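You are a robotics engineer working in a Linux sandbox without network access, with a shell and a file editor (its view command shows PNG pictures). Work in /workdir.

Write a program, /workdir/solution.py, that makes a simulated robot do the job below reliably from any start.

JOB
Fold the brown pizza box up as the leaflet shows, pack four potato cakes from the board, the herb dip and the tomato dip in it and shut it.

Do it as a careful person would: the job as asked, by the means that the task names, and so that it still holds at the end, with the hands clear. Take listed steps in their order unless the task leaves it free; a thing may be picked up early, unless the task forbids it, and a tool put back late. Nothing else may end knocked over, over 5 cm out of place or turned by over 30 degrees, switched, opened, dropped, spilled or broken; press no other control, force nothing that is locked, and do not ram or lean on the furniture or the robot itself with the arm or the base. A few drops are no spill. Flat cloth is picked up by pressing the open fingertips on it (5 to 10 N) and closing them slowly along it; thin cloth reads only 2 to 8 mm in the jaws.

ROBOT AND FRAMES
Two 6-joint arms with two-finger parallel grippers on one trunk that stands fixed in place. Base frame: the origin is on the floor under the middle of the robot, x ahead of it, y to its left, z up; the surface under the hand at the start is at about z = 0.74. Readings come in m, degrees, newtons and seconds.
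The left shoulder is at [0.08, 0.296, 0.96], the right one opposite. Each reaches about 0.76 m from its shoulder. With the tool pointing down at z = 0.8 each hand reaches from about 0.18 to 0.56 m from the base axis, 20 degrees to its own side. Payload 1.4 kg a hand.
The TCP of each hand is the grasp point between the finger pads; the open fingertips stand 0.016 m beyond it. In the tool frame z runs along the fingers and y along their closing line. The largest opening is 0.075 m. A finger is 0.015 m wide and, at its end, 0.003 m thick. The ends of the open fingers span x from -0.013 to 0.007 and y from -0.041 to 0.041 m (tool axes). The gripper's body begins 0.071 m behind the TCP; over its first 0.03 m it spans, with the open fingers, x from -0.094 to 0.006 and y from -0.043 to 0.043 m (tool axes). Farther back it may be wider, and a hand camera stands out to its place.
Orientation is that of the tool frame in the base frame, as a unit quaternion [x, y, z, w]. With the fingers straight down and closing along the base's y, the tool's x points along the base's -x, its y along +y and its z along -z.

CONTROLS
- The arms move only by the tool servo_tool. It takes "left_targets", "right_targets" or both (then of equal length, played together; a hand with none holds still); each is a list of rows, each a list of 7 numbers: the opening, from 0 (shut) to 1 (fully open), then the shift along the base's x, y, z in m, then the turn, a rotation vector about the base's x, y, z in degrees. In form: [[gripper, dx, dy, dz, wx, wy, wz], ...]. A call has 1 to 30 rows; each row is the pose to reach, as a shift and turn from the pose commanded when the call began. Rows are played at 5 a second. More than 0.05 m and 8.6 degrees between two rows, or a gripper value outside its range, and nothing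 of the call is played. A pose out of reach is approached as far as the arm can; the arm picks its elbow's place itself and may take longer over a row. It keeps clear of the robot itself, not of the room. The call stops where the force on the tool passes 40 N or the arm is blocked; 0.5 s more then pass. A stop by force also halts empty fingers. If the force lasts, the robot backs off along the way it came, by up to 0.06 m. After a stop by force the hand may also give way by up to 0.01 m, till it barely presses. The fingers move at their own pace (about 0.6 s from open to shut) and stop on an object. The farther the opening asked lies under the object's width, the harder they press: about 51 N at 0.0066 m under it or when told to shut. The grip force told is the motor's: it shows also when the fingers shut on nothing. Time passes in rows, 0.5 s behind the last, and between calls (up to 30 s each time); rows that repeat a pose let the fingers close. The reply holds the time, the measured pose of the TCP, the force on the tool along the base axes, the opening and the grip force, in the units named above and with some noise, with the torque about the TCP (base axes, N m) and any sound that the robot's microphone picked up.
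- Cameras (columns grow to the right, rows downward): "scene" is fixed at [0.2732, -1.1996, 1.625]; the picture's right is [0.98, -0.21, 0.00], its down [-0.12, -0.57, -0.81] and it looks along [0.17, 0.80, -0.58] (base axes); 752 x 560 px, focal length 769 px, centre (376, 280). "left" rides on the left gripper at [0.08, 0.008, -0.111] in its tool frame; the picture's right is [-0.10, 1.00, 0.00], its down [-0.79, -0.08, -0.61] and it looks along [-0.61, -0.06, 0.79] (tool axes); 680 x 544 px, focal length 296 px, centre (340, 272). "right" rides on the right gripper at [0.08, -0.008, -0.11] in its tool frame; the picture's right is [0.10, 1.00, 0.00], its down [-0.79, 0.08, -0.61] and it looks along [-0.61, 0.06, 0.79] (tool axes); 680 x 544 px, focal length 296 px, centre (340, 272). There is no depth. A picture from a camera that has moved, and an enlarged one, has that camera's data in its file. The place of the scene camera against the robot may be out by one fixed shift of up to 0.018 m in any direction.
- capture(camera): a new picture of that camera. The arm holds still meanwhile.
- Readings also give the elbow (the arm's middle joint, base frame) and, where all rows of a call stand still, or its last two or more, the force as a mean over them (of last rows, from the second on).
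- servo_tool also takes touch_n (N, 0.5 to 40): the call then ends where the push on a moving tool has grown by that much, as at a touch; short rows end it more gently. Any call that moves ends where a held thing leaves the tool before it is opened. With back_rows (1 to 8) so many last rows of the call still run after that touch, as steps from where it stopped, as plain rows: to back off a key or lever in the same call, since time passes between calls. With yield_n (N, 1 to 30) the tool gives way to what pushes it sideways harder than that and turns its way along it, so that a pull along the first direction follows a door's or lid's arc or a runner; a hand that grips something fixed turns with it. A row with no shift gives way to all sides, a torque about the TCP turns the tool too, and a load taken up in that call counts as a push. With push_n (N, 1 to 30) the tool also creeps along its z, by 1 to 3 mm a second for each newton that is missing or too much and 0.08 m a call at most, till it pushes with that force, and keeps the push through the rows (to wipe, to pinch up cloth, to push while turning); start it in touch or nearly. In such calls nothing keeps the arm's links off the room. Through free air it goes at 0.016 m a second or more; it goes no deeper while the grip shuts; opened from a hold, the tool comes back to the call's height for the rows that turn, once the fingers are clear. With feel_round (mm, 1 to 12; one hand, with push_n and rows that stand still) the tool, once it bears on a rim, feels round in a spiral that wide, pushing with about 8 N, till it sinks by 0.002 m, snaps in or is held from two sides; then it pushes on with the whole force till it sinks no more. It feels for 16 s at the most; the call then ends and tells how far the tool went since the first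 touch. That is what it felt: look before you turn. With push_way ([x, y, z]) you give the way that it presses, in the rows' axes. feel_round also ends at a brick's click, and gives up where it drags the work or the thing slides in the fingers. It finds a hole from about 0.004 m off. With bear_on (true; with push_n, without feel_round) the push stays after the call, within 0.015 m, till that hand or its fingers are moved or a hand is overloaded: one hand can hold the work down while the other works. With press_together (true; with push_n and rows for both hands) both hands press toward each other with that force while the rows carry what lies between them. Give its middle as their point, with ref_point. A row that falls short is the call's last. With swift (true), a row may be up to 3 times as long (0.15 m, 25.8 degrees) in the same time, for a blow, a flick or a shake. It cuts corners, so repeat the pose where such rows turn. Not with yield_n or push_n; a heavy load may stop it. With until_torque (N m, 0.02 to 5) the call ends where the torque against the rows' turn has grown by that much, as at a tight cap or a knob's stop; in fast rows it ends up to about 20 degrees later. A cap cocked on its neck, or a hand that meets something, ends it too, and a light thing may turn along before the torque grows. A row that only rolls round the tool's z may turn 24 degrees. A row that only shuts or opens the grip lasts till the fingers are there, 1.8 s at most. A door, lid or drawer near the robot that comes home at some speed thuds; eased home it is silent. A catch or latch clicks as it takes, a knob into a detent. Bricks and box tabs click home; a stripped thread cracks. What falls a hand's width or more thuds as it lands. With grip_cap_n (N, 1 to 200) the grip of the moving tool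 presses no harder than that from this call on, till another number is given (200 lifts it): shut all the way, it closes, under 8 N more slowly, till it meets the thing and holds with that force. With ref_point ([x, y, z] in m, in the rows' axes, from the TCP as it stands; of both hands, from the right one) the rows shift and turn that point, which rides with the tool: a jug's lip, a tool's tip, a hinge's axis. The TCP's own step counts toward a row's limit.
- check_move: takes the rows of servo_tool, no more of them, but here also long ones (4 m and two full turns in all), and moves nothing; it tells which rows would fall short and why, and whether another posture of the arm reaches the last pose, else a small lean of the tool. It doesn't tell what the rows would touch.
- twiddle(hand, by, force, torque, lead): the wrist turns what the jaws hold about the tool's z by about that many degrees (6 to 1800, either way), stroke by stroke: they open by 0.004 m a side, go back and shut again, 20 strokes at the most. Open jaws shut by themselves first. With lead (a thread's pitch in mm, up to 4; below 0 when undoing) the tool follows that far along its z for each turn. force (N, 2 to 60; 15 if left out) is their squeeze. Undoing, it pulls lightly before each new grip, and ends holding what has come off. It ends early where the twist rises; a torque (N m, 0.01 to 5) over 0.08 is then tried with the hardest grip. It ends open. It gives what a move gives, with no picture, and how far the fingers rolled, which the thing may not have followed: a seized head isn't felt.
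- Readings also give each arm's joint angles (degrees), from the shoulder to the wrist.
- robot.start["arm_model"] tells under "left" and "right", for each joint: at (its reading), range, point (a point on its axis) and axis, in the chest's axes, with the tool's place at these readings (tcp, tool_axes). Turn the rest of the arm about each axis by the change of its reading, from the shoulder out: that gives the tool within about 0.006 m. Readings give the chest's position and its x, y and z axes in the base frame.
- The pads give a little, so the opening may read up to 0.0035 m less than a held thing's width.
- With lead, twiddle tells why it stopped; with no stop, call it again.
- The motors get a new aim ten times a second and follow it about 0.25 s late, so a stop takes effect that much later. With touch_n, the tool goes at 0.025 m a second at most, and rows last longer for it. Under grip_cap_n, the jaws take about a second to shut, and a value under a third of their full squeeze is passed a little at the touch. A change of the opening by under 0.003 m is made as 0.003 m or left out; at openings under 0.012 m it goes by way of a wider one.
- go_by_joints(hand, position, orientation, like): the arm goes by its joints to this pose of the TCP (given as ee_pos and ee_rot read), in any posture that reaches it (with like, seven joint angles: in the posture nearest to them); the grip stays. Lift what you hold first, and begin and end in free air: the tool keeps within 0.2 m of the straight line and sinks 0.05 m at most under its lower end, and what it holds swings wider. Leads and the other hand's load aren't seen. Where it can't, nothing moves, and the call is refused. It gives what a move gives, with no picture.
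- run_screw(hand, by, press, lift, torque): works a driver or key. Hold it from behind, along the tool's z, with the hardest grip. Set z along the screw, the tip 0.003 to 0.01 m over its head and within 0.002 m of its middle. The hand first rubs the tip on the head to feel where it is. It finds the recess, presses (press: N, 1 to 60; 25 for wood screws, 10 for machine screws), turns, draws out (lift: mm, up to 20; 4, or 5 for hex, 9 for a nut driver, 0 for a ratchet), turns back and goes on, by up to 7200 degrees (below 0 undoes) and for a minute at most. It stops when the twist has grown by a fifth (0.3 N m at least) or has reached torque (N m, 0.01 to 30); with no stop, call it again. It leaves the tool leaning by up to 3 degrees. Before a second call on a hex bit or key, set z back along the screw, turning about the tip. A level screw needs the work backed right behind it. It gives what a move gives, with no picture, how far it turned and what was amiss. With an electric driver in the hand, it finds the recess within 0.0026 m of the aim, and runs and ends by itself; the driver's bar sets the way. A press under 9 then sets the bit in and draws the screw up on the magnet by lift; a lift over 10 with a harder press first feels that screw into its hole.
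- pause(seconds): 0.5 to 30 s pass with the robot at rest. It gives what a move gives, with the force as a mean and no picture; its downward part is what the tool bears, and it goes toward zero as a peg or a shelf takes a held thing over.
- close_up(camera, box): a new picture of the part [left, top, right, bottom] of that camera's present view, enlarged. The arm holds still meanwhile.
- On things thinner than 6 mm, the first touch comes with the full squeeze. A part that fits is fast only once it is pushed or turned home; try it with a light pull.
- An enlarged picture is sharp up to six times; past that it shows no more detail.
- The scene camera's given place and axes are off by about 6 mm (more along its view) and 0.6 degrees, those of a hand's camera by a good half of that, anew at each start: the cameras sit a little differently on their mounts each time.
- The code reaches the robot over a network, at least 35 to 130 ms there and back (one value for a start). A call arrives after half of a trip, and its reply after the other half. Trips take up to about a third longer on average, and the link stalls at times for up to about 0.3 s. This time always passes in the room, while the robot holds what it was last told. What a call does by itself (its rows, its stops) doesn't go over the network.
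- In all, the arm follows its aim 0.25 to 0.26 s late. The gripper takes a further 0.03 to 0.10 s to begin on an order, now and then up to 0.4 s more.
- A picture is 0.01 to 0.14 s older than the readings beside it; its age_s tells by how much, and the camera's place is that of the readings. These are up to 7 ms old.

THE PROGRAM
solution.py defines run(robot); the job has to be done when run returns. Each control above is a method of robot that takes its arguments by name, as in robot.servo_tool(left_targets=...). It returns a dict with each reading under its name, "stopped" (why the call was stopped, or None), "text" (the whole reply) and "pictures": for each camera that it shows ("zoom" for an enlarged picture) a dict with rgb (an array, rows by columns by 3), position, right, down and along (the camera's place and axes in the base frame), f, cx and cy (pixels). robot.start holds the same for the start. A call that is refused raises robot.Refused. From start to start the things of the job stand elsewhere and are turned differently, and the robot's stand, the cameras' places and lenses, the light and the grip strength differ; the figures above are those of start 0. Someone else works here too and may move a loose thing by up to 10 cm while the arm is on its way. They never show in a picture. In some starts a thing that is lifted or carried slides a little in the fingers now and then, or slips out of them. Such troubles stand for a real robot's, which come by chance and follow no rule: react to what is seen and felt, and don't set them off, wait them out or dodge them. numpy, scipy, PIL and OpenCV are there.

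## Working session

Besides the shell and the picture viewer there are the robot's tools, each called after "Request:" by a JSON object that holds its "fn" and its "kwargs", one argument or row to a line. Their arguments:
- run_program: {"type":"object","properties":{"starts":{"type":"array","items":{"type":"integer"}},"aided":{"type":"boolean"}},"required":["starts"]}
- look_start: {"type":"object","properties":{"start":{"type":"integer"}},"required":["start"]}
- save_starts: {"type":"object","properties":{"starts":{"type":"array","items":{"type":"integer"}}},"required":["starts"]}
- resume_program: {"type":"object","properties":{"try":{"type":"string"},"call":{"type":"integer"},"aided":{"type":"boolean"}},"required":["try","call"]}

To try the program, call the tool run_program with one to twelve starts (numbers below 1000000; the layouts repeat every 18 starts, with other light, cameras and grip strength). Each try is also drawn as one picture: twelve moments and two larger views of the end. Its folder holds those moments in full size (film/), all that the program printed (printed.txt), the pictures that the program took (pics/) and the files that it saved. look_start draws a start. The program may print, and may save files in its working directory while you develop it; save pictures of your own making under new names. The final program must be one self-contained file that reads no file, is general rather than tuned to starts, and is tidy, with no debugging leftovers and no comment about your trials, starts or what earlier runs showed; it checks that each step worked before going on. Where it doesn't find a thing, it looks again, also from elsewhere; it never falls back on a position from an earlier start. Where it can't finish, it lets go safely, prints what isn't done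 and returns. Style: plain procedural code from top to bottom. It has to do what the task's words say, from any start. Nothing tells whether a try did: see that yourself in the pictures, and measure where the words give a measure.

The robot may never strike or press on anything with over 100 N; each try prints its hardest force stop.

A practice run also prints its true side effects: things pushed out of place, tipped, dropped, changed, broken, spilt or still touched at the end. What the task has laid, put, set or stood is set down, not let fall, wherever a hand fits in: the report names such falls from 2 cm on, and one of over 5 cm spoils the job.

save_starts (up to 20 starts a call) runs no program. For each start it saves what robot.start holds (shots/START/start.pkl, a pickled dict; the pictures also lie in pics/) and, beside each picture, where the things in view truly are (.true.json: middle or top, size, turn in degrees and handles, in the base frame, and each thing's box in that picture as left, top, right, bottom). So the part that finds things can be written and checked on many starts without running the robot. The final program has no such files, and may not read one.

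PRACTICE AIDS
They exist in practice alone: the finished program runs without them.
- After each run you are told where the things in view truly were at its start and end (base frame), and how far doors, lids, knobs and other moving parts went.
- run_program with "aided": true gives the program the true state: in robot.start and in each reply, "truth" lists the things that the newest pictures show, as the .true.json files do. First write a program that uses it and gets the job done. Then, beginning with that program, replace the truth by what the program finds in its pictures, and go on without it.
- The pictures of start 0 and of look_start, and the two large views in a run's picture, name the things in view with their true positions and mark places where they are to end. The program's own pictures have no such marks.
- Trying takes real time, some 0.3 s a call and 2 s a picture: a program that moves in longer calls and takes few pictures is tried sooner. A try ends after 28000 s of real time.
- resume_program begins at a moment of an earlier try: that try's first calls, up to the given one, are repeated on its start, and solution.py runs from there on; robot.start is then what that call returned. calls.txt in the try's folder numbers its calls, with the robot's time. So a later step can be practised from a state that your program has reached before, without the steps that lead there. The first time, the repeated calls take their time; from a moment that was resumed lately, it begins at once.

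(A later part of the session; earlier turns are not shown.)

Request:
{"fn": "run_program", "kwargs": {
  "starts": [9,14,10,16,7,8],
  "aided": true
}}

```text
start 9: the program ran to its end; ended at 1859 s after 1216 calls; force stops 1, the hardest at 47 N; side effects: none; picture: runs/101_start9/film.png
truly, at the start (base frame, m): brown pizza box middle [0.489, -0.259, 0.741], turned 173.0 degrees; potato cake middle [0.404, 0.014, 0.758], turned 162.0 degrees; brown pizza box inside top [0.489, -0.261, 0.743], turned 173.0 degrees; potato cake middle [0.492, 0.016, 0.758], turned -58.0 degrees; potato cake middle [0.399, 0.1, 0.758], turned 92.0 degrees; potato cake middle [0.486, 0.101, 0.758], turned -128.0 degrees; herb dip middle [0.577, 0.105, 0.761], turned -88.0 degrees; tomato dip middle [0.58, 0.019, 0.761], turned -88.0 degrees; brown pizza box right side middle [0.368, -0.244, 0.741], turned to 0.0 degrees (shut 90.0, open 0.0); brown pizza box right front ear middle [0.384, -0.118, 0.741], turned to -0.0 degrees (shut 90.0, open 0.0); brown pizza box front wall middle [0.505, -0.133, 0.741], turned to -0.0 degrees (shut 90.0, open 0.0); brown pizza box right back ear middle [0.352, -0.37, 0.741], turned to 0.0 degrees (shut 90.0, open 0.0); brown pizza box wall top middle [0.509, -0.104, 0.741], turned to -0.0 degrees (shut 90.0, open 0.0); brown pizza box inner wall middle [0.512, -0.076, 0.741], turned to 0.0 degrees (shut 90.0, open 0.0); brown pizza box back wall middle [0.473, -0.386, 0.741], turned to -0.0 degrees (shut 90.0, open 0.0); brown pizza box left side middle [0.61, -0.275, 0.741], turned to 0.0 degrees (shut 90.0, open 0.0)
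truly, at the end (base frame, m): brown pizza box back wall middle [0.362, -0.224, 0.767], turned to 87.6 degrees (shut 90.0, open 0.0); board middle [0.49, 0.067, 0.744], turned -90.0 degrees; brown pizza box wall top middle [0.362, -0.023, 0.793], turned to 76.4 degrees (shut 90.0, open 0.0); brown pizza box front wall middle [0.362, -0.019, 0.767], turned to 89.6 degrees (shut 90.0, open 0.0); brown pizza box inner wall middle [0.362, -0.026, 0.769], turned to 102.6 degrees (shut 90.0, open 0.0)
truly, parts that move: brown pizza box right side turns from 90 (shut) to 0 (open) degrees: 0 at the start, 0 to 130 on the way, 90 at the end; brown pizza box right front ear turns from 90 (shut) to 0 (open) degrees: -0 at the start, -0.6 to 91.2 on the way, 89.6 at the end; brown pizza box front wall turns from 90 (shut) to 0 (open) degrees: -0 at the start, -1 to 90.6 on the way, 89.6 at the end; brown pizza box right back ear turns from 90 (shut) to 0 (open) degrees: 0 at the start, -1.4 to 163.6 on the way, 89.5 at the end; brown pizza box wall top turns from 90 (shut) to 0 (open) degrees: -0 at the start, -0 to 81.3 on the way, 76.4 at the end; brown pizza box inner wall turns from 90 (shut) to 0 (open) degrees: 0 at the start, -1 to 122.1 on the way, 102.6 at the end; brown pizza box back wall turns from 90 (shut) to 0 (open) degrees: -0 at the start, -0.4 to 90.6 on the way, 87.6 at the end; brown pizza box left side turns from 90 (shut) to 0 (open) degrees: 0 at the start, 0 to 147.5 on the way, 89.6 at the end
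food 82; up 444; in 514; wall 633; wings 941; lid 993; packing 1140; box 1212;

start 14: the program ran to its end; ended at 850 s after 544 calls; force stops 0; side effects: none; picture: runs/101_start14/film.png
truly, at the start (base frame, m): brown pizza box middle [0.469, -0.301, 0.741], turned 172.0 degrees; potato cake middle [0.533, 0.119, 0.758], turned 144.0 degrees; brown pizza box inside top [0.469, -0.303, 0.743], turned 172.0 degrees; potato cake middle [0.448, 0.109, 0.758], turned -146.0 degrees; potato cake middle [0.528, 0.205, 0.758], turned 4.0 degrees; potato cake middle [0.442, 0.197, 0.758], turned 74.0 degrees; herb dip middle [0.541, 0.028, 0.761], turned -176.0 degrees; tomato dip middle [0.455, 0.021, 0.761], turned -176.0 degrees; board middle [0.491, 0.112, 0.744], turned -176.0 degrees; brown pizza box right front ear middle [0.365, -0.159, 0.741], turned to -0.0 degrees (shut 90.0, open 0.0); brown pizza box right side middle [0.348, -0.285, 0.741], turned to 0.0 degrees (shut 90.0, open 0.0); brown pizza box inner wall middle [0.494, -0.118, 0.741], turned to 0.0 degrees (shut 90.0, open 0.0); brown pizza box wall top middle [0.49, -0.147, 0.741], turned to -0.0 degrees (shut 90.0, open 0.0); brown pizza box front wall middle [0.486, -0.175, 0.741], turned to -0.0 degrees (shut 90.0, open 0.0); brown pizza box right back ear middle [0.332, -0.411, 0.741], turned to 0.0 degrees (shut 90.0, open 0.0)
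truly, at the end (base frame, m): brown pizza box middle [0.566, -0.268, 0.742], turned -85.0 degrees; potato cake middle [0.533, 0.119, 0.758], turned 144.0 degrees; brown pizza box inside top [0.568, -0.268, 0.743], turned -85.0 degrees; potato cake middle [0.448, 0.109, 0.758], turned -146.0 degrees; potato cake middle [0.528, 0.205, 0.758], turned 4.0 degrees; potato cake middle [0.442, 0.197, 0.758], turned 74.0 degrees; herb dip middle [0.541, 0.028, 0.761], turned -176.0 degrees; tomato dip middle [0.455, 0.021, 0.761], turned -176.0 degrees; brown pizza box right front ear middle [0.447, -0.379, 0.767], turned to -0.5 degrees (shut 90.0, open 0.0); brown pizza box inner wall middle [0.385, -0.283, 0.753], turned to 18.6 degrees (shut 90.0, open 0.0); brown pizza box wall top middle [0.41, -0.281, 0.742], turned to 7.7 degrees (shut 90.0, open 0.0); board middle [0.491, 0.112, 0.744], turned -176.0 degrees; brown pizza box front wall middle [0.439, -0.278, 0.742], turned to -0.5 degrees (shut 90.0, open 0.0); brown pizza box right side middle [0.574, -0.369, 0.767], turned to 81.0 degrees (shut 90.0, open 0.0); brown pizza box left front ear middle [0.434, -0.191, 0.768], turned to 22.2 degrees (shut 90.0, open 0.0)
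truly, parts that move: brown pizza box right front ear turns from 90 (shut) to 0 (open) degrees: -0 at the start, -0.7 to 0.2 on the way, -0.5 at the end; brown pizza box right side turns from 90 (shut) to 0 (open) degrees: 0 at the start, 0 to 128.6 on the way, 81 at the end; brown pizza box inner wall turns from 90 (shut) to 0 (open) degrees: 0 at the start, -1.2 to 47.2 on the way, 18.6 at the end; brown pizza box wall top turns from 90 (shut) to 0 (open) degrees: -0 at the start, -0 to 16 on the way, 7.7 at the end; brown pizza box front wall turns from 90 (shut) to 0 (open) degrees: -0 at the start, -1.8 to 2 on the way, -0.5 at the end; brown pizza box right back ear turns from 90 (shut) to 0 (open) degrees: 0 at the start, -0.6 to 0.1 on the way, 0 at the end; brown pizza box right lid wing turns from 90 (shut) to 0 (open) degrees: 0 at the start, 0 to 0.1 on the way, 0.1 at the end; brown pizza box lid turns from 90 (shut) to 0 (open) degrees: 0 at the start, -0.1 to 0.1 on the way, -0.1 at the end
food 79; up 471; FAILED the box is not seen in the shape it should have

start 10: the program ran to its end; ended at 965 s after 717 calls; force stops 0; side effects: none; picture: runs/101_start10/film.png
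truly, at the start (base frame, m): brown pizza box middle [0.489, -0.244, 0.741], turned 161.0 degrees; potato cake middle [0.381, 0.143, 0.758], turned 165.0 degrees; brown pizza box inside top [0.488, -0.245, 0.743], turned 161.0 degrees; potato cake middle [0.444, 0.085, 0.758], turned 95.0 degrees; potato cake middle [0.506, 0.146, 0.758], turned -45.0 degrees; potato cake middle [0.443, 0.205, 0.758], turned 25.0 degrees; herb dip middle [0.38, 0.019, 0.761], turned 135.0 degrees; tomato dip middle [0.319, 0.08, 0.761], turned 135.0 degrees; brown pizza box right side middle [0.373, -0.205, 0.741], turned to 0.0 degrees (shut 90.0, open 0.0); brown pizza box right front ear middle [0.414, -0.084, 0.741], turned to -0.0 degrees (shut 90.0, open 0.0); brown pizza box right back ear middle [0.333, -0.325, 0.741], turned to 0.0 degrees (shut 90.0, open 0.0); brown pizza box front wall middle [0.53, -0.123, 0.741], turned to -0.0 degrees (shut 90.0, open 0.0); brown pizza box wall top middle [0.539, -0.096, 0.741], turned to -0.0 degrees (shut 90.0, open 0.0); brown pizza box inner wall middle [0.548, -0.069, 0.741], turned to 0.0 degrees (shut 90.0, open 0.0); brown pizza box back wall middle [0.449, -0.364, 0.741], turned to -0.0 degrees (shut 90.0, open 0.0); board middle [0.412, 0.112, 0.744], turned 135.0 degrees
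truly, at the end (base frame, m): brown pizza box middle [0.388, -0.202, 0.741], turned -178.0 degrees; potato cake middle [0.381, 0.143, 0.758], turned 165.0 degrees; potato cake middle [0.444, 0.085, 0.758], turned 95.0 degrees; potato cake middle [0.506, 0.146, 0.758], turned -45.0 degrees; potato cake middle [0.443, 0.205, 0.758], turned 25.0 degrees; herb dip middle [0.38, 0.019, 0.761], turned 135.0 degrees; tomato dip middle [0.319, 0.079, 0.761], turned 137.0 degrees; brown pizza box wall top middle [0.385, -0.104, 0.792], turned to 90.9 degrees (shut 90.0, open 0.0); brown pizza box inner wall middle [0.385, -0.107, 0.767], turned to 88.3 degrees (shut 90.0, open 0.0); brown pizza box front wall middle [0.385, -0.1, 0.767], turned to 89.4 degrees (shut 90.0, open 0.0); brown pizza box right side middle [0.292, -0.205, 0.767], turned to 89.5 degrees (shut 90.0, open 0.0); brown pizza box left front ear middle [0.452, -0.101, 0.767], turned to 89.6 degrees (shut 90.0, open 0.0); brown pizza box left side middle [0.485, -0.199, 0.767], turned to 89.5 degrees (shut 90.0, open 0.0); brown pizza box right back ear middle [0.323, -0.303, 0.767], turned to 88.0 degrees (shut 90.0, open 0.0); brown pizza box right lid wing middle [0.284, -0.458, 0.742], turned to 0.2 degrees (shut 90.0, open 0.0); brown pizza box left back ear middle [0.46, -0.3, 0.767], turned to 86.7 degrees (shut 90.0, open 0.0)
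truly, parts that move: brown pizza box right side turns from 90 (shut) to 0 (open) degrees: 0 at the start, 0 to 126.6 on the way, 89.5 at the end; brown pizza box right front ear turns from 90 (shut) to 0 (open) degrees: -0 at the start, -0.4 to 164.5 on the way, 90 at the end; brown pizza box right back ear turns from 90 (shut) to 0 (open) degrees: 0 at the start, -0.1 to 88.5 on the way, 88 at the end; brown pizza box front wall turns from 90 (shut) to 0 (open) degrees: -0 at the start, -0.6 to 90.6 on the way, 89.4 at the end; brown pizza box wall top turns from 90 (shut) to 0 (open) degrees: -0 at the start, -0 to 92.5 on the way, 90.9 at the end; brown pizza box inner wall turns from 90 (shut) to 0 (open) degrees: 0 at the start, 0 to 124.6 on the way, 88.3 at the end; brown pizza box back wall turns from 90 (shut) to 0 (open) degrees: -0 at the start, -0.6 to 0.2 on the way, 0 at the end; brown pizza box right lid wing turns from 90 (shut) to 0 (open) degrees: 0 at the start, 0 to 0.2 on the way, 0.2 at the end
food 79; up 427; in 527; FAILED left hand would fall short: row 2, 3, 4, 5, 6 (row 2: the arm would meet the other arm; short by 0.015 m and 6.0 degrees; no clear posture reaches the last pose from here; it does with the tool turned by [-14.0, -1.0, -4.0] degrees about the base axes)

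start 16: the program ran to its end; ended at 1295 s after 979 calls; force stops 0; side effects: none; picture: runs/101_start16/film.png
truly, at the start (base frame, m): brown pizza box middle [0.386, -0.291, 0.741], turned 171.0 degrees; potato cake middle [0.356, 0.113, 0.758], turned -140.0 degrees; brown pizza box inside top [0.386, -0.293, 0.743], turned 171.0 degrees; potato cake middle [0.271, 0.13, 0.758], turned 80.0 degrees; potato cake middle [0.344, 0.028, 0.758], turned -70.0 degrees; potato cake middle [0.257, 0.045, 0.758], turned 150.0 degrees; herb dip middle [0.446, 0.098, 0.761], turned -100.0 degrees; tomato dip middle [0.43, 0.013, 0.761], turned -100.0 degrees; brown pizza box front wall middle [0.405, -0.165, 0.741], turned to -0.0 degrees (shut 90.0, open 0.0); brown pizza box wall top middle [0.409, -0.137, 0.741], turned to -0.0 degrees (shut 90.0, open 0.0); brown pizza box right front ear middle [0.284, -0.147, 0.741], turned to -0.0 degrees (shut 90.0, open 0.0); brown pizza box inner wall middle [0.414, -0.109, 0.741], turned to 0.0 degrees (shut 90.0, open 0.0); brown pizza box right side middle [0.265, -0.273, 0.741], turned to 0.0 degrees (shut 90.0, open 0.0); brown pizza box left front ear middle [0.526, -0.183, 0.741], turned to -0.0 degrees (shut 90.0, open 0.0); board middle [0.352, 0.072, 0.744], turned -100.0 degrees; brown pizza box left side middle [0.507, -0.309, 0.741], turned to 0.0 degrees (shut 90.0, open 0.0)
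truly, at the end (base frame, m): brown pizza box middle [0.381, -0.198, 0.741], turned 179.0 degrees; potato cake middle [0.356, 0.113, 0.758], turned -140.0 degrees; potato cake middle [0.271, 0.13, 0.758], turned 80.0 degrees; potato cake middle [0.346, 0.024, 0.758], turned -67.0 degrees; potato cake middle [0.257, 0.045, 0.758], turned 150.0 degrees; herb dip middle [0.446, 0.098, 0.761], turned -100.0 degrees; tomato dip middle [0.431, 0.013, 0.761], turned -100.0 degrees; brown pizza box right lid wing middle [0.262, -0.447, 0.742], turned to 0.1 degrees (shut 90.0, open 0.0); brown pizza box lid flap middle [0.371, -0.564, 0.742], turned to 0.1 degrees (shut 90.0, open 0.0); brown pizza box lid middle [0.374, -0.447, 0.741], turned to -0.0 degrees (shut 90.0, open 0.0); brown pizza box right back ear middle [0.31, -0.295, 0.767], turned to 88.0 degrees (shut 90.0, open 0.0); brown pizza box back wall middle [0.377, -0.325, 0.741], turned to 0.0 degrees (shut 90.0, open 0.0); brown pizza box left lid wing middle [0.486, -0.453, 0.742], turned to 0.2 degrees (shut 90.0, open 0.0); board middle [0.352, 0.072, 0.744], turned -100.0 degrees; brown pizza box left back ear middle [0.446, -0.299, 0.767], turned to 87.7 degrees (shut 90.0, open 0.0); brown pizza box right side middle [0.284, -0.195, 0.767], turned to 89.7 degrees (shut 90.0, open 0.0)
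truly, parts that move: brown pizza box front wall turns from 90 (shut) to 0 (open) degrees: -0 at the start, -0.9 to 90.6 on the way, 89.4 at the end; brown pizza box wall top turns from 90 (shut) to 0 (open) degrees: -0 at the start, -0 to 94.5 on the way, 92 at the end; brown pizza box right front ear turns from 90 (shut) to 0 (open) degrees: -0 at the start, -0.6 to 164 on the way, 89.6 at the end; brown pizza box inner wall turns from 90 (shut) to 0 (open) degrees: 0 at the start, -1.1 to 122.2 on the way, 87.2 at the end; brown pizza box right side turns from 90 (shut) to 0 (open) degrees: 0 at the start, 0 to 128.9 on the way, 89.7 at the end; brown pizza box left front ear turns from 90 (shut) to 0 (open) degrees: -0 at the start, -29.2 to 159.5 on the way, 89.6 at the end; brown pizza box left side turns from 90 (shut) to 0 (open) degrees: 0 at the start, 0 to 148.5 on the way, 89.7 at the end; brown pizza box right lid wing turns from 90 (shut) to 0 (open) degrees: 0 at the start, 0 to 0.2 on the way, 0.1 at the end
food 79; up 443; in 541; FAILED the front wall does not click home

start 7: the program ran to its end; ended at 985 s after 719 calls; force stops 2, the hardest at 40 N; side effects: none; picture: runs/101_start7/film.png
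truly, at the start (base frame, m): brown pizza box middle [0.503, -0.127, 0.741], turned 165.0 degrees; potato cake middle [0.532, 0.292, 0.758], turned 98.0 degrees; brown pizza box inside top [0.502, -0.129, 0.743], turned 165.0 degrees; potato cake middle [0.503, 0.211, 0.758], turned 28.0 degrees; potato cake middle [0.584, 0.178, 0.758], turned -112.0 degrees; potato cake middle [0.614, 0.259, 0.758], turned -42.0 degrees; herb dip middle [0.418, 0.243, 0.761], turned 68.0 degrees; tomato dip middle [0.45, 0.323, 0.761], turned 68.0 degrees; brown pizza box right side middle [0.384, -0.096, 0.741], turned to 0.0 degrees (shut 90.0, open 0.0); brown pizza box right front ear middle [0.417, 0.027, 0.741], turned to -0.0 degrees (shut 90.0, open 0.0); brown pizza box right back ear middle [0.352, -0.218, 0.741], turned to 0.0 degrees (shut 90.0, open 0.0); board middle [0.516, 0.251, 0.744], turned 68.0 degrees; brown pizza box front wall middle [0.535, -0.004, 0.741], turned to -0.0 degrees (shut 90.0, open 0.0); brown pizza box back wall middle [0.47, -0.25, 0.741], turned to -0.0 degrees (shut 90.0, open 0.0); brown pizza box wall top middle [0.543, 0.024, 0.741], turned to -0.0 degrees (shut 90.0, open 0.0); brown pizza box inner wall middle [0.55, 0.051, 0.741], turned to 0.0 degrees (shut 90.0, open 0.0)
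truly, at the end (base frame, m): brown pizza box middle [0.395, -0.188, 0.741], turned -178.0 degrees; potato cake middle [0.532, 0.292, 0.758], turned 98.0 degrees; brown pizza box inside top [0.395, -0.19, 0.743], turned -178.0 degrees; potato cake middle [0.503, 0.211, 0.758], turned 28.0 degrees; potato cake middle [0.584, 0.178, 0.758], turned -112.0 degrees; potato cake middle [0.614, 0.259, 0.758], turned -42.0 degrees; herb dip middle [0.418, 0.243, 0.761], turned 68.0 degrees; tomato dip middle [0.45, 0.323, 0.761], turned 68.0 degrees; brown pizza box wall top middle [0.392, -0.09, 0.793], turned to 80.2 degrees (shut 90.0, open 0.0); brown pizza box right front ear middle [0.324, -0.093, 0.768], turned to 89.6 degrees (shut 90.0, open 0.0); brown pizza box inner wall middle [0.392, -0.094, 0.769], turned to 98.9 degrees (shut 90.0, open 0.0); brown pizza box front wall middle [0.391, -0.086, 0.767], turned to 89.5 degrees (shut 90.0, open 0.0); brown pizza box right side middle [0.298, -0.192, 0.767], turned to 88.9 degrees (shut 90.0, open 0.0); brown pizza box left front ear middle [0.459, -0.087, 0.768], turned to 89.6 degrees (shut 90.0, open 0.0); brown pizza box left side middle [0.492, -0.184, 0.767], turned to 88.9 degrees (shut 90.0, open 0.0); brown pizza box right back ear middle [0.331, -0.29, 0.768], turned to 88.9 degrees (shut 90.0, open 0.0)
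truly, parts that move: brown pizza box right side turns from 90 (shut) to 0 (open) degrees: 0 at the start, 0 to 127.9 on the way, 88.9 at the end; brown pizza box right front ear turns from 90 (shut) to 0 (open) degrees: -0 at the start, -0.7 to 164.8 on the way, 89.6 at the end; brown pizza box right back ear turns from 90 (shut) to 0 (open) degrees: 0 at the start, -1.2 to 164 on the way, 88.9 at the end; brown pizza box front wall turns from 90 (shut) to 0 (open) degrees: -0 at the start, -0.1 to 90.6 on the way, 89.5 at the end; brown pizza box back wall turns from 90 (shut) to 0 (open) degrees: -0 at the start, -0.3 to 0.2 on the way, 0 at the end; brown pizza box wall top turns from 90 (shut) to 0 (open) degrees: -0 at the start, -1 to 81.4 on the way, 80.2 at the end; brown pizza box inner wall turns from 90 (shut) to 0 (open) degrees: 0 at the start, 0 to 123.8 on the way, 98.9 at the end; brown pizza box right lid wing turns from 90 (shut) to 0 (open) degrees: 0 at the start, 0 to 0 on the way, 0 at the end
food 79; up 441; in 557; FAILED left hand would fall short: row 1, 2, 3, 4, 5, 6 (row 1: the arm would meet the other arm; short by 0.014 m and 5.0 degrees; no clear posture reaches the last pose from here; it does with the tool turned by [-14.0, 0.0, -4.0] degrees about the base axes)

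start 8: the program ran to its end; ended at 1736 s after 1140 calls; force stops 0; side effects: none; picture: runs/101_start8/film.png
truly, at the start (base frame, m): brown pizza box middle [0.493, -0.147, 0.741], turned -161.0 degrees; potato cake middle [0.434, 0.154, 0.758], turned 156.0 degrees; brown pizza box inside top [0.493, -0.149, 0.743], turned -161.0 degrees; potato cake middle [0.524, 0.234, 0.758], turned -134.0 degrees; potato cake middle [0.522, 0.148, 0.758], turned -64.0 degrees; potato cake middle [0.438, 0.24, 0.758], turned 86.0 degrees; herb dip middle [0.615, 0.229, 0.761], turned -94.0 degrees; tomato dip middle [0.61, 0.143, 0.761], turned -94.0 degrees; brown pizza box right front ear middle [0.336, -0.066, 0.741], turned to -0.0 degrees (shut 90.0, open 0.0); brown pizza box right side middle [0.377, -0.187, 0.741], turned to 0.0 degrees (shut 90.0, open 0.0); brown pizza box wall top middle [0.442, 0.001, 0.741], turned to -0.0 degrees (shut 90.0, open 0.0); brown pizza box inner wall middle [0.433, 0.027, 0.741], turned to 0.0 degrees (shut 90.0, open 0.0); brown pizza box front wall middle [0.452, -0.027, 0.741], turned to -0.0 degrees (shut 90.0, open 0.0); board middle [0.525, 0.191, 0.744], turned -94.0 degrees; brown pizza box right back ear middle [0.418, -0.307, 0.741], turned to 0.0 degrees (shut 90.0, open 0.0); brown pizza box left front ear middle [0.567, 0.013, 0.741], turned to -0.0 degrees (shut 90.0, open 0.0)
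truly, at the end (base frame, m): board middle [0.525, 0.191, 0.744], turned -94.0 degrees; brown pizza box wall top middle [0.395, 0.034, 0.793], turned to 77.3 degrees (shut 90.0, open 0.0); brown pizza box front wall middle [0.395, 0.037, 0.767], turned to 89.6 degrees (shut 90.0, open 0.0); brown pizza box inner wall middle [0.396, 0.03, 0.769], turned to 101.9 degrees (shut 90.0, open 0.0)
truly, parts that move: brown pizza box right front ear turns from 90 (shut) to 0 (open) degrees: -0 at the start, -1 to 165 on the way, 89.6 at the end; brown pizza box right side turns from 90 (shut) to 0 (open) degrees: 0 at the start, 0 to 121.6 on the way, 89.8 at the end; brown pizza box wall top turns from 90 (shut) to 0 (open) degrees: -0 at the start, -0 to 80.8 on the way, 77.3 at the end; brown pizza box inner wall turns from 90 (shut) to 0 (open) degrees: 0 at the start, -0.8 to 121.8 on the way, 101.9 at the end; brown pizza box front wall turns from 90 (shut) to 0 (open) degrees: -0 at the start, -1 to 90.6 on the way, 89.6 at the end; brown pizza box right back ear turns from 90 (shut) to 0 (open) degrees: 0 at the start, -1 to 165.8 on the way, 89.5 at the end; brown pizza box left front ear turns from 90 (shut) to 0 (open) degrees: -0 at the start, -28.9 to 159.6 on the way, 89.6 at the end; brown pizza box right lid wing turns from 90 (shut) to 0 (open) degrees: 0 at the start, 0 to 129.9 on the way, 90.3 at the end
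food 79; up 379; in 477; wall 612; wings 884; lid 934; packing 1100; box 1135;
```

```bash
cd /workdir; ./lg2.sh 101
```

```text
== 101_start10
<elbow surveyl 33> <edge 0.232> <stock 3 c188,-411:92 c227,-332:89 c110,-375:86 c150,-297:80 h187,-214:84 t265,-254:82> |79
 . iw=17 iw=30 ns=19 . ns=29 ns=38 . ns=65 ns=79 . ns=82 . fs=11 . fs=28 . fs=43 . fs=89 |427
 ffe=86 . fbe=77 . nfe=89 nbe=81 |527
 . fw=37 iw=35 .    [645:1,2,-0.2 88/164] <927   slack l 55,-94,23 55,-104,23 z -37,0,-93 w9 g4 F 0,0,1 b 0,3 fw=90 ls=88 rs=88>  <942   slack l 52,-95,22 52,-105,22 z -37,0,-93 w10 g0 F -1,0,0 b 0,6 fw=90 ls=89 rs=89>  <HITCH roll_front row 6 (right): blocked> <HITCH fold_front left row 1: the arm would meet the other arm; short by 0.006 m a> <HITCH park left row 1: the arm would meet the other arm; short by 0.005 m a>
== 101_start14
<elbow surveyl 33> <edge 0.276> <stock 3 c94,-493:91 c10,-513:91 c-6,-428:80 c79,-404:72 h-24,-337:62 t60,-320:66> |79
 . iw=2 iw=3 iw=3 iw=13 . iw=25 . ns=19 ns=31 . ns=68 ns=77 . ns=81 . fs=11 . fs=29 . fs=44 . fs=88 |471
 fs=71 ns=81 ffe=-12 .  [524:-141,-53,-102.3 1/269] [530:-42,-36,-143.4 13/299] [536:81,13,-176.8 49/226] [542:151,15,-177.9 155/363]
== 101_start16
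<elbow surveyl 33> <edge 0.188> <stock 3 c90,-398:88 c90,-312:81 c175,-403:69 c176,-318:57 h0,-396:76 t3,-311:69> |79
 . iw=-0 iw=12 iw=25 . ns=16 ns=27 ns=37 . ns=68 ns=79 . ns=82 . fs=9 . fs=26 . fs=41 . fs=90 |443
 ffe=87 . fbe=83 . nfe=87 nbe=84 |541
 fw=37 iw=34 . [638:3,2,-0.4 85/156] <954   slack l 54,-95,21 53,-104,21 z -38,1,-92 w9 g5 F -1,3,5 b 1,3 fw=90 ls=88 rs=88> <968   slack l 53,-95,19 53,-105,19 z -38,1,-92 w10 g0 F 4,-6,1 b 2,3 fw=90 ls=89 rs=89> <982   slack l 59,-94,5 58,-104,5 z -36,0,-93 w10 g1 F 0,1,-3 b 3,1 fw=90 ls=90 rs=90> <HITCH roll_front right row 5: the arm would meet the other arm; short by 0.013 m and 0.0 degree> wt=30 fw=92 iw=51 [735:2,2,0.2 76/145] <1050   slack l 54,-95,21 54,-104,21 z -37,1,-93 w10 g0 F -2,5,1 b 3,2 fw=90 ls=90 rs=90> <1064   slack l 58,-94,14 58,-104,14 z -35,1,-94 w10 g1 F 2,-2,-2 b 4,1 fw=90 ls=90 rs=90> <1078   slack l 59,-94,16 59,-104,16 z -35,0,-94 w10 g0 F -2,3,-2 b 5,2 fw=90 ls=90 rs=90> <HITCH roll_front right row 5: the arm would meet the other arm; short by 0.004 m and 0.0 degree> wt=26 fw=93 iw=56 [832:2,3,0.0 82/158] <1145   slack l 56,-94,21 56,-104,21 z -37,1,-93 w10 g0 F -3,5,0 b 2,3 fw=90 ls=90 rs=90> <1160   slack l 58,-94,16 58,-104,16 z -36,1,-93 w10 g0 F 0,0,-3 b 3,3 fw=90 ls=90 rs=90> <1174   slack l 58,-94,15 58,-104,15 z -35,1,-94 w10 g0 F 1,-3,-3 b 4,1 fw=90 ls=90 rs=90> wt=31 fw=93 iw=50 [921:2,3,0.4 84/159] <1237   slack l 56,-94,20 56,-103,20 z -37,1,-93 w10 g0 F -3,4,1 b 2,2 fw=90 ls=90 rs=90> <1251   slack l 58,-94,14 58,-104,14 z -35,1,-94 w10 g1 F -1,-1,-2 b 3,2 fw=90 ls=90 rs=90> <1265   slack l 57,-94,14 57,-104,14 z -35,1,-94 w10 g0 F 1,-1,-2 b 4,1 fw=90 ls=90 rs=90> wt=30 fw=92 iw=52
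== 101_start7
<elbow surveyl 33> <edge 0.332> <stock 3 c87,-326:89 c2,-316:71 c-7,-400:70 c82,-410:64 h177,-336:95 t168,-420:70> |79
 . . . iw=15 iw=30 ns=13 ns=26 . ns=67 . ns=79 . ns=81 .  <HITCH lift_stroke row 11 (right):  40 N (the readings are from after the stop)> fs=5  <HITCH lift_stroke row 13 (right):  40 N (the readings are from after the stop)> fs=14 . fs=31 . fs=74 fs=89 |441
 . ffe=89 . fbe=81 . nfe=90 nbe=84 |557
 . fw=33 iw=36 .  [672:2,0,0.3 77/141] <966   slack l 53,-93,26 53,-103,26 z -38,-1,-93 w9 g8 F -1,1,3 b 1,1 fw=90 ls=88 rs=88> {heard: click, click']} <HITCH roll_front right row 6: the arm would meet the other arm; short by 0.01 m and 0.0 degrees> <HITCH fold_front left row 1: the arm would meet the other arm; short by 0.025 m and 2> <HITCH park left row 1: the arm would meet the other arm; short by 0.026 m and 2>
== 101_start8
<elbow surveyl 33> <edge 0.336> <stock 3 c-72,-387:96 c-153,-352:92 c-41,-307:88 c-122,-272:85 h-236,-319:81 t-203,-240:73> |79
 . . iw=3 iw=6 iw=19 iw=31 ns=17 ns=27 ns=62 . ns=78 ns=83 . fs=9 fs=27 . fs=45 fs=89 |379
 ffe=87 . fbe=83 . nfe=89 nbe=86 |477
 . fw=41 iw=37 . [588:2,0,1.2 77/140] <897   slack l 51,-95,30 51,-104,30 z -39,0,-92 w9 g7 F 0,0,0 b 1,1 fw=90 ls=88 rs=88> {heard: click, click']} fw=92 |612
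 . nw=16 nw=29 nw=64 . nw=95 . fw=13 fw=26 fw=40 . fw=67 fw=92 . f=22 f=37 f=50 |884
 . l=-0 bw=32 |934
 l=-1 bw=33 <stock 3 c-49,-331:96 c-136,-324:92 c-45,-245:88 c-132,-239:83 h-225,-319:79 t-219,-234:75> [963:3,-88,2.4 22/104] [981:1,-32,0.3 45/62] . [1017:6,125,-3.4 20/78] . <food 1048 tomato dip box -219,-233 err 29,-92 NONE> <HITCH transfer the tomato dip is not where it was> l=-1 bw=33 <stock 3 c40,1:91 c41,59:83 c-29,1:75 c-31,58:67 h-31,-56:87 t-185,-328:85> . l=2 bw=31 <stock 1 c39,1:91 c40,60:83 c-30,2:75 c-32,60:67 h-32,-55:87 t39,-52:92> |1100
  l=95 bw=83 |1135

== 101_start9
<elbow surveyl 33> <edge 0.28> <stock 4 c135,-346:87 c119,-262:78 c50,-361:72 c33,-275:69 h-40,-375:74 t-53,-290:62> |82
 . . iw=4 iw=18 iw=29 . ns=17 ns=29 . ns=37 ns=66 ns=79 . ns=82 . fs=8 fs=27 . fs=44 . fs=89 |444
 ffe=87 fbe=79 nfe=88 nbe=83 |514
 fw=38 iw=37 . [611:0,1,0.7 89/163] <948   slack l 54,-93,26 54,-102,26 z -39,0,-92 w10 g2 F 0,-1,3 b -1,2 fw=90 ls=88 rs=88> {heard: click, click']} fw=92 |633
 . nw=12 nw=32 nw=37 nw=69 nw=94 . fw=13 fw=25 fw=37 . fw=69 fw=94 . f=17 f=30 f=44 . f=52 |941
 . l=-0 bw=31 |993
 l=-1 bw=32 <stock 4 c-52,-256:87 c-57,-171:78 c-138,-262:72 c-144,-174:68 h-229,-266:75 t-233,-180:61> [1025:2,-100,4.6 35/117] [1043:-2,-91,0.5 45/66] . [1079:0,-5,0.8 53/55] . . . bw=32 l=-1 <stock 1 c39,5:82 c37,61:73 c-33,1:70 c-35,58:60 h-31,-55:80 t41,-52:88> |1140
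    <HITCH close_lid row 7 (right):  47 N (the readings are from after the stop)> l=34 bw=51 bw=82(88) l=95 |1212
```

```bash
cd /workdir && ls && wc -l core.py see.py look.py fold.py front.py lid.py pack.py main.py dev.py && cat mk.sh && cat core.py
```

```text
L.pkl
LAY.pkl
core.py
dev.py
e0.py
e1.py
e2.py
e3.py
e4.py
e5.py
e6.py
e7.py
e8.py
e9.py
fold.py
front.py
last.sh
lg.sh
lg2.sh
lid.py
look.py
main.py
mk.sh
offc.py
old
pack.py
pics
pr.sh
runs
see.py
sheet.py
shots
solution.py
start0
t10.py
t11.py
t12.py
t13.py
t14.py
t15.py
t16.py
t17.py
t18.py
t19.py
t20.py
t21.py
t4.py
t5.py
t5b.py
t9.py
tools.py
v
  292 core.py
  357 see.py
   91 look.py
  268 fold.py
  146 front.py
  107 lid.py
  143 pack.py
   71 main.py
   89 dev.py
 1564 total
#!/bin/bash
# mk.sh driver.py [state.pkl]
cat core.py see.py look.py fold.py front.py lid.py pack.py main.py dev.py "$1" > solution.py
if [ -n "$2" ]; then python -c "
import zlib,base64;print('BLOB=%r'%base64.b64encode(zlib.compress(open('$2','rb').read())).decode())" >> solution.py; fi
cat >> solution.py <<'Y'
_run=run
def run(robot):
    try: _run(Spy(robot))
    except Failed as e: say('FAILED',e)
Y
python -c "import ast;ast.parse(open('solution.py').read())"
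import re
from contextlib import suppress
import numpy as np
import cv2
from types import SimpleNamespace as Bag
from scipy.ndimage import map_coordinates
from scipy.optimize import least_squares
from scipy.spatial.transform import Rotation as Rot

HANDS = ('left', 'right')
UP = np.array([0, 0, 1.])
USED = [0, 1, 3, 4, 5, 6]
FRICTION = np.array([.35, 1.2, .9, .75, .75, .75])
STIFFNESS = np.radians([80, 80, 80, 10, 10, 10])
SAG = np.array([0, 0, 0, 5.7, 6.9, 0])
DROOP = np.array([0, 0, 0, 4.3, 3.1, 3.1])
TABLE = .74
W = Bag()


class Failed(Exception):
    """The job cannot be finished."""


class Hitch(Failed):
    """A move was refused or cut short; the step may be tried again."""


def unit(v):
    v = np.asarray(v, float)
    return v / np.linalg.norm(v)


def heading(v):
    return np.degrees(np.arctan2(v[1], v[0]))


def wrap(angle):
    return (angle + 180) % 360 - 180


def rot(axis, deg):
    x, y, z = unit(axis)
    K = np.array([[0, -z, y], [z, 0, -x], [-y, x, 0]])
    return np.eye(3) + np.sin(np.radians(deg)) * K + (1 - np.cos(np.radians(deg))) * K @ K


def rotvec(R):
    return Rot.from_matrix(R).as_rotvec()


def lean(towards, deg):
    return unit(towards) * np.sin(np.radians(deg)) - UP * np.cos(np.radians(deg))


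def tool(z, y):
    z = unit(z)
    y = unit(y - z * (y @ z))
    return np.column_stack([np.cross(y, z), y, z])


def tip(opening=0, finger=0, back=0):
    return np.array([0, finger * opening * .0375, .016 - back])


def weight_levers(p, R, axes, points):
    return (axes * np.cross(p + R @ [-.04, 0, -.09] - points, -UP)).sum(1)


def forward(model, q, droop=True):
    """Tool position and axes, joint axes and points on them, at these joint readings."""
    if droop and model.droop.any():
        q = q + model.droop * weight_levers(*forward(model, q, False))
    R, t, axes, points = np.eye(3), np.zeros(3), [], []
    for axis, point, angle in zip(model.axes, model.points, q - model.zero):
        axes.append(R @ axis)
        points.append(R @ point + t)
        Q = rot(axis, angle)
        t, R = t + R @ (point - Q @ point), R @ Q
    return R @ model.tcp + t, R @ model.tool, np.array(axes), np.array(points)


def inverse(model, p, R, q, steps=40, slack=0):
    for _ in range(steps):
        p0, R0, axes, points = forward(model, q)
        e = np.r_[p - p0, .2 * rotvec(R @ R0.T)]
        if np.abs(e).max() < 2e-5:
            break
        J = np.vstack([np.cross(axes, p0 - points).T, .2 * axes.T])
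        dq = np.degrees(np.linalg.solve(J.T @ J + 1e-5 * np.eye(6), J.T @ e))
        q = np.clip(q + dq * min(1, 25 / np.abs(dq).max()), model.limits[:, 0] - slack, model.limits[:, 1] + slack)
    return q, np.linalg.norm(e)


def corrected(model, errors):
    """The arm as it truly is, given the errors of its six joints' zeros and the shift and tilt of its foot."""
    Q, foot = Rot.from_rotvec([*errors[9:11], 0]).as_matrix(), np.r_[model.points[0, :2], TABLE]
    points = (np.vstack([model.points, model.tcp]) - foot) @ Q.T + foot + errors[6:9]
    return Bag(zero=model.zero - errors[:6], axes=model.axes @ Q.T, points=points[:6], tcp=points[6], tool=Q @ model.tool, limits=model.limits, droop=DROOP)


def read_pose(h):
    return np.array(W.reply[h + '_ee_pos']), Rot.from_quat(W.reply[h + '_ee_rot']).as_matrix()


def read_joints(h):
    return inverse(W.arm[h].told, *read_pose(h), np.array(W.reply[h + '_joint angles'])[USED], slack=10)[0]


def true_pose(h):
    return forward(W.arm[h].true, read_joints(h))[:2]


def fingertip(h, finger=0):
    p, R = true_pose(h)
    return p + R @ tip(width(h) / .075, finger)


def width(h):
    return W.reply[h + '_gripper_width']


def force(h):
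    return np.array(W.reply[h + '_wrist_force'])


def adopt(h):
    """Plan on from where the arm really is."""
    a = W.arm[h]
    a.q, a.slip, a.trim, a.push = read_joints(h), np.zeros(6), np.zeros(6), np.zeros(3)
    a.p, a.R = true_pose(h)


def regain(h):
    """After a stop the commanded pose is only roughly known; in free air, command a known one."""
    a = W.arm[h]
    if a.lost:
        joints, a.lost = list(W.reply[h + '_joint angles']), False
        with suppress(W.robot.Refused):
            W.reply = W.robot.go_by_joints(hand=h, position=a.sent[0].tolist(), orientation=Rot.from_matrix(a.sent[1]).as_quat().tolist(), like=joints)


def set_up(robot):
    W.robot, W.reply, W.arm, W.food, W.clicks = robot, robot.start, {}, [], 0
    for h in HANDS:
        m, chest = robot.start['arm_model'][h], np.array([0, 0, .96])
        told = Bag(zero=np.array(m['at'])[USED], points=np.array(m['point'])[USED] + chest, axes=np.array([unit(m['axis'][j]) for j in USED]),
                   limits=np.array(m['range'])[USED], tcp=np.array(m['tcp']) + chest, tool=Rot.from_matrix(np.array(m['tool_axes']).T).as_matrix(), droop=np.zeros(6))
        W.arm[h] = Bag(told=told, true=told, foot=told.points[0], mount=np.zeros(6), g=min(1, width(h) / .075), sent=read_pose(h), lost=False)
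        adopt(h)
        (p, R), (camera_p, camera_R) = read_pose(h), picture_pose(robot.start['pictures'][h])
        W.arm[h].camera_p, W.arm[h].camera_R = R.T @ (camera_p - p), R.T @ camera_R


def way(at=None, R=None, g=None, push=None, lever=0, ref=None, n=1, step=.025, turn=5):
    return Bag(at=at, R=R, g=g, push=push, lever=lever, ref=tip() if ref is None else ref, n=n, step=step, turn=turn)


def between(p0, R0, p1, R1, n):
    w = rotvec(R1 @ R0.T)
    return [(p0 + (p1 - p0) * k / n, Rot.from_rotvec(w * k / n).as_matrix() @ R0) for k in range(1, n + 1)]


def row_count(p0, R0, p1, R1, step, turn):
    return int(np.ceil(max(np.linalg.norm(p1 - p0) / step, np.degrees(np.linalg.norm(rotvec(R1 @ R0.T))) / turn, 1e-9)))


def plan(h, ways):
    a = W.arm[h]
    p, R, g, push, q, rows = a.p, a.R, a.g, a.push, a.q, []
    for w in ways:
        start = p + R @ w.ref
        goal, R1 = start if w.at is None else np.asarray(w.at, float), R if w.R is None else w.R
        push1 = push if w.push is None else np.asarray(w.push, float)
        g = g if w.g is None else w.g
        n = max(w.n, row_count(start, R, goal, R1, w.step, w.turn))
        for k, (point, Rk) in enumerate(between(start, R, goal, R1, n), 1):
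            p = point - Rk @ w.ref
            q, miss = inverse(a.true, p, Rk, q)
            rows.append(Bag(p=p, R=Rk, q=q, g=g, push=push + (push1 - push) * k / n, point=point + w.lever, miss=miss))
        R, push = R1, push1
    return rows


def command(h, row):
    a = W.arm[h]
    a.slip = np.clip(a.slip + (row.q - a.q) / (.08 + .08 * np.linalg.norm(row.push)), -1, 1)
    a.q, a.p, a.R, a.g, a.push = row.q, row.p, row.R, row.g, row.push
    p, R, axes, points = forward(a.true, row.q, False)
    load = (axes * np.cross(row.point - points, row.push)).sum(1) / STIFFNESS
    sag = SAG * weight_levers(p, R, axes, points) + [0, .1, .1, 0, 0, 0]
    return forward(a.told, np.clip(row.q + a.trim + a.slip * FRICTION - sag + load, a.told.limits[:, 0] + .2, a.told.limits[:, 1] - .2))[:2]


def play(plans, holding=False, **options):
    """Send the planned rows, once the robot has confirmed that it can follow them."""
    last, rows, origin = {h: W.arm[h].sent for h in plans}, {h: [] for h in plans}, []
    for k in range(max(map(len, plans.values()))):
        goals = {h: command(h, v[min(k, len(v) - 1)]) for h, v in plans.items()}
        parts = max(row_count(*last[h], *goals[h], .048, 8.3) for h in plans)
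        for h in plans:
            rows[h] += [(*pose, W.arm[h].g) for pose in between(*last[h], *goals[h], parts)]
        origin += [k] * parts
        last = goals
    stretched(plans)  #DEV
    done = 0
    while done < len(origin):
        targets = {h: np.array([[g, *(p - W.arm[h].sent[0]), *np.degrees(rotvec(R @ W.arm[h].sent[1].T))] for p, R, g in v[done:done + 30]])
                   for h, v in rows.items()}
        count = min(np.argmax(np.r_[np.linalg.norm(t[:, 4:], axis=1), 180] > 150) for t in targets.values())
        targets = {h + '_targets': t[:count].tolist() for h, t in targets.items()}
        verdict = W.robot.check_move(**targets)['text']
        if 'short' in verdict:
            for h in plans:
                adopt(h)
            raise Hitch(verdict)
        W.reply = W.robot.servo_tool(**targets, **options)
        for h, v in rows.items():
            W.arm[h].sent = v[done + count - 1][:2]
        W.clicks += 'click' in W.reply['text']
        trace()  #DEV
        if W.reply['stopped'] or 'out of reach' in W.reply['text']:
            for h in HANDS:
                adopt(h)
                W.arm[h].sent, W.arm[h].lost = read_pose(h), True
            row = re.search(r'stopped in row (\d+).*left the tool', W.reply['text'])
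            if row and not holding:
                k = origin[min(done + int(row[1]), len(origin) - 1)]
                return play({h: v[min(k, len(v) - 1):] for h, v in plans.items()}, **options)
            raise Hitch(W.reply['stopped'] or 'a move fell short')
        done += count


def go(left=None, right=None, **options):
    plans = {h: plan(h, w if isinstance(w, list) else [w]) for h, w in zip(HANDS, (left, right)) if w is not None}
    for h, v in plans.items():
        if max(r.miss for r in v) > .006:
            raise Hitch(f'a move is out of the {h} hand\'s reach')
    play(plans, **options)


def move(h, *ways, **options):
    go(**{h: list(ways)}, **options)


def trim(h, gain=1):
    """Lean the command against whatever keeps the arm off its planned pose; a gain of 0 takes that back."""
    a, q = W.arm[h], read_joints(h)
    a.trim, a.q = a.trim + gain * (a.q - q) if gain else np.zeros(6), q


def solve(h, point, R, ref=None):
    """Joint angles that put the tool's point ref at point, and how far they miss."""
    p = point - R @ (tip() if ref is None else ref)
    a = W.arm[h]
    bearing, sense = heading(p - .17 * R[:, 2] - a.foot), np.sign(a.told.axes[0, 2])
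    roll = heading(tool(R[:, 2], rot(UP, bearing)[:, 1]).T @ R[:, 0])
    return inverse(a.true, p, R, np.array([sense * bearing, 35, 100, 25, 90, sense * np.clip(roll, -115, 115)]))


def easier(h, point, R):
    """R or R rolled by half a turn, whichever leaves the wrist more room."""
    options = [R, R @ np.diag([-1., -1, 1])]
    cost = [miss * 1e4 + abs(q[5]) for q, miss in (solve(h, point, o) for o in options)]
    return options[int(np.argmin(cost))]


def room(h, point, R, ref=None):
    """Degrees left to the nearest joint limit at this pose; negative where it is out of reach."""
    q, miss = solve(h, point, R, ref)
    limits = W.arm[h].told.limits
    return -miss * 500 if miss > .0005 else min((q - limits[:, 0]).min(), (limits[:, 1] - q).min())


def travel_rows(h, point, R, g=None, ref=None):
    a = W.arm[h]
    goal, miss = solve(h, point, R, ref)
    if miss > .002:
        raise Hitch(f'the {h} hand cannot reach {np.round(point, 3)}')
    start = a.q
    n = int(np.abs(goal - start).max() / 6) + 1
    rows = []
    for k in range(1, n + 1):
        q = start + (goal - start) * k / n
        p, Rk = forward(a.true, q)[:2]
        rows.append(Bag(p=p, R=Rk, q=q, g=a.g if g is None else g, push=np.zeros(3), point=p, miss=0))
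    return rows + rows[-1:] * 2


def travel(h, point, R, g=None, ref=None):
    regain(h)
    play({h: travel_rows(h, point, R, g, ref)})
```

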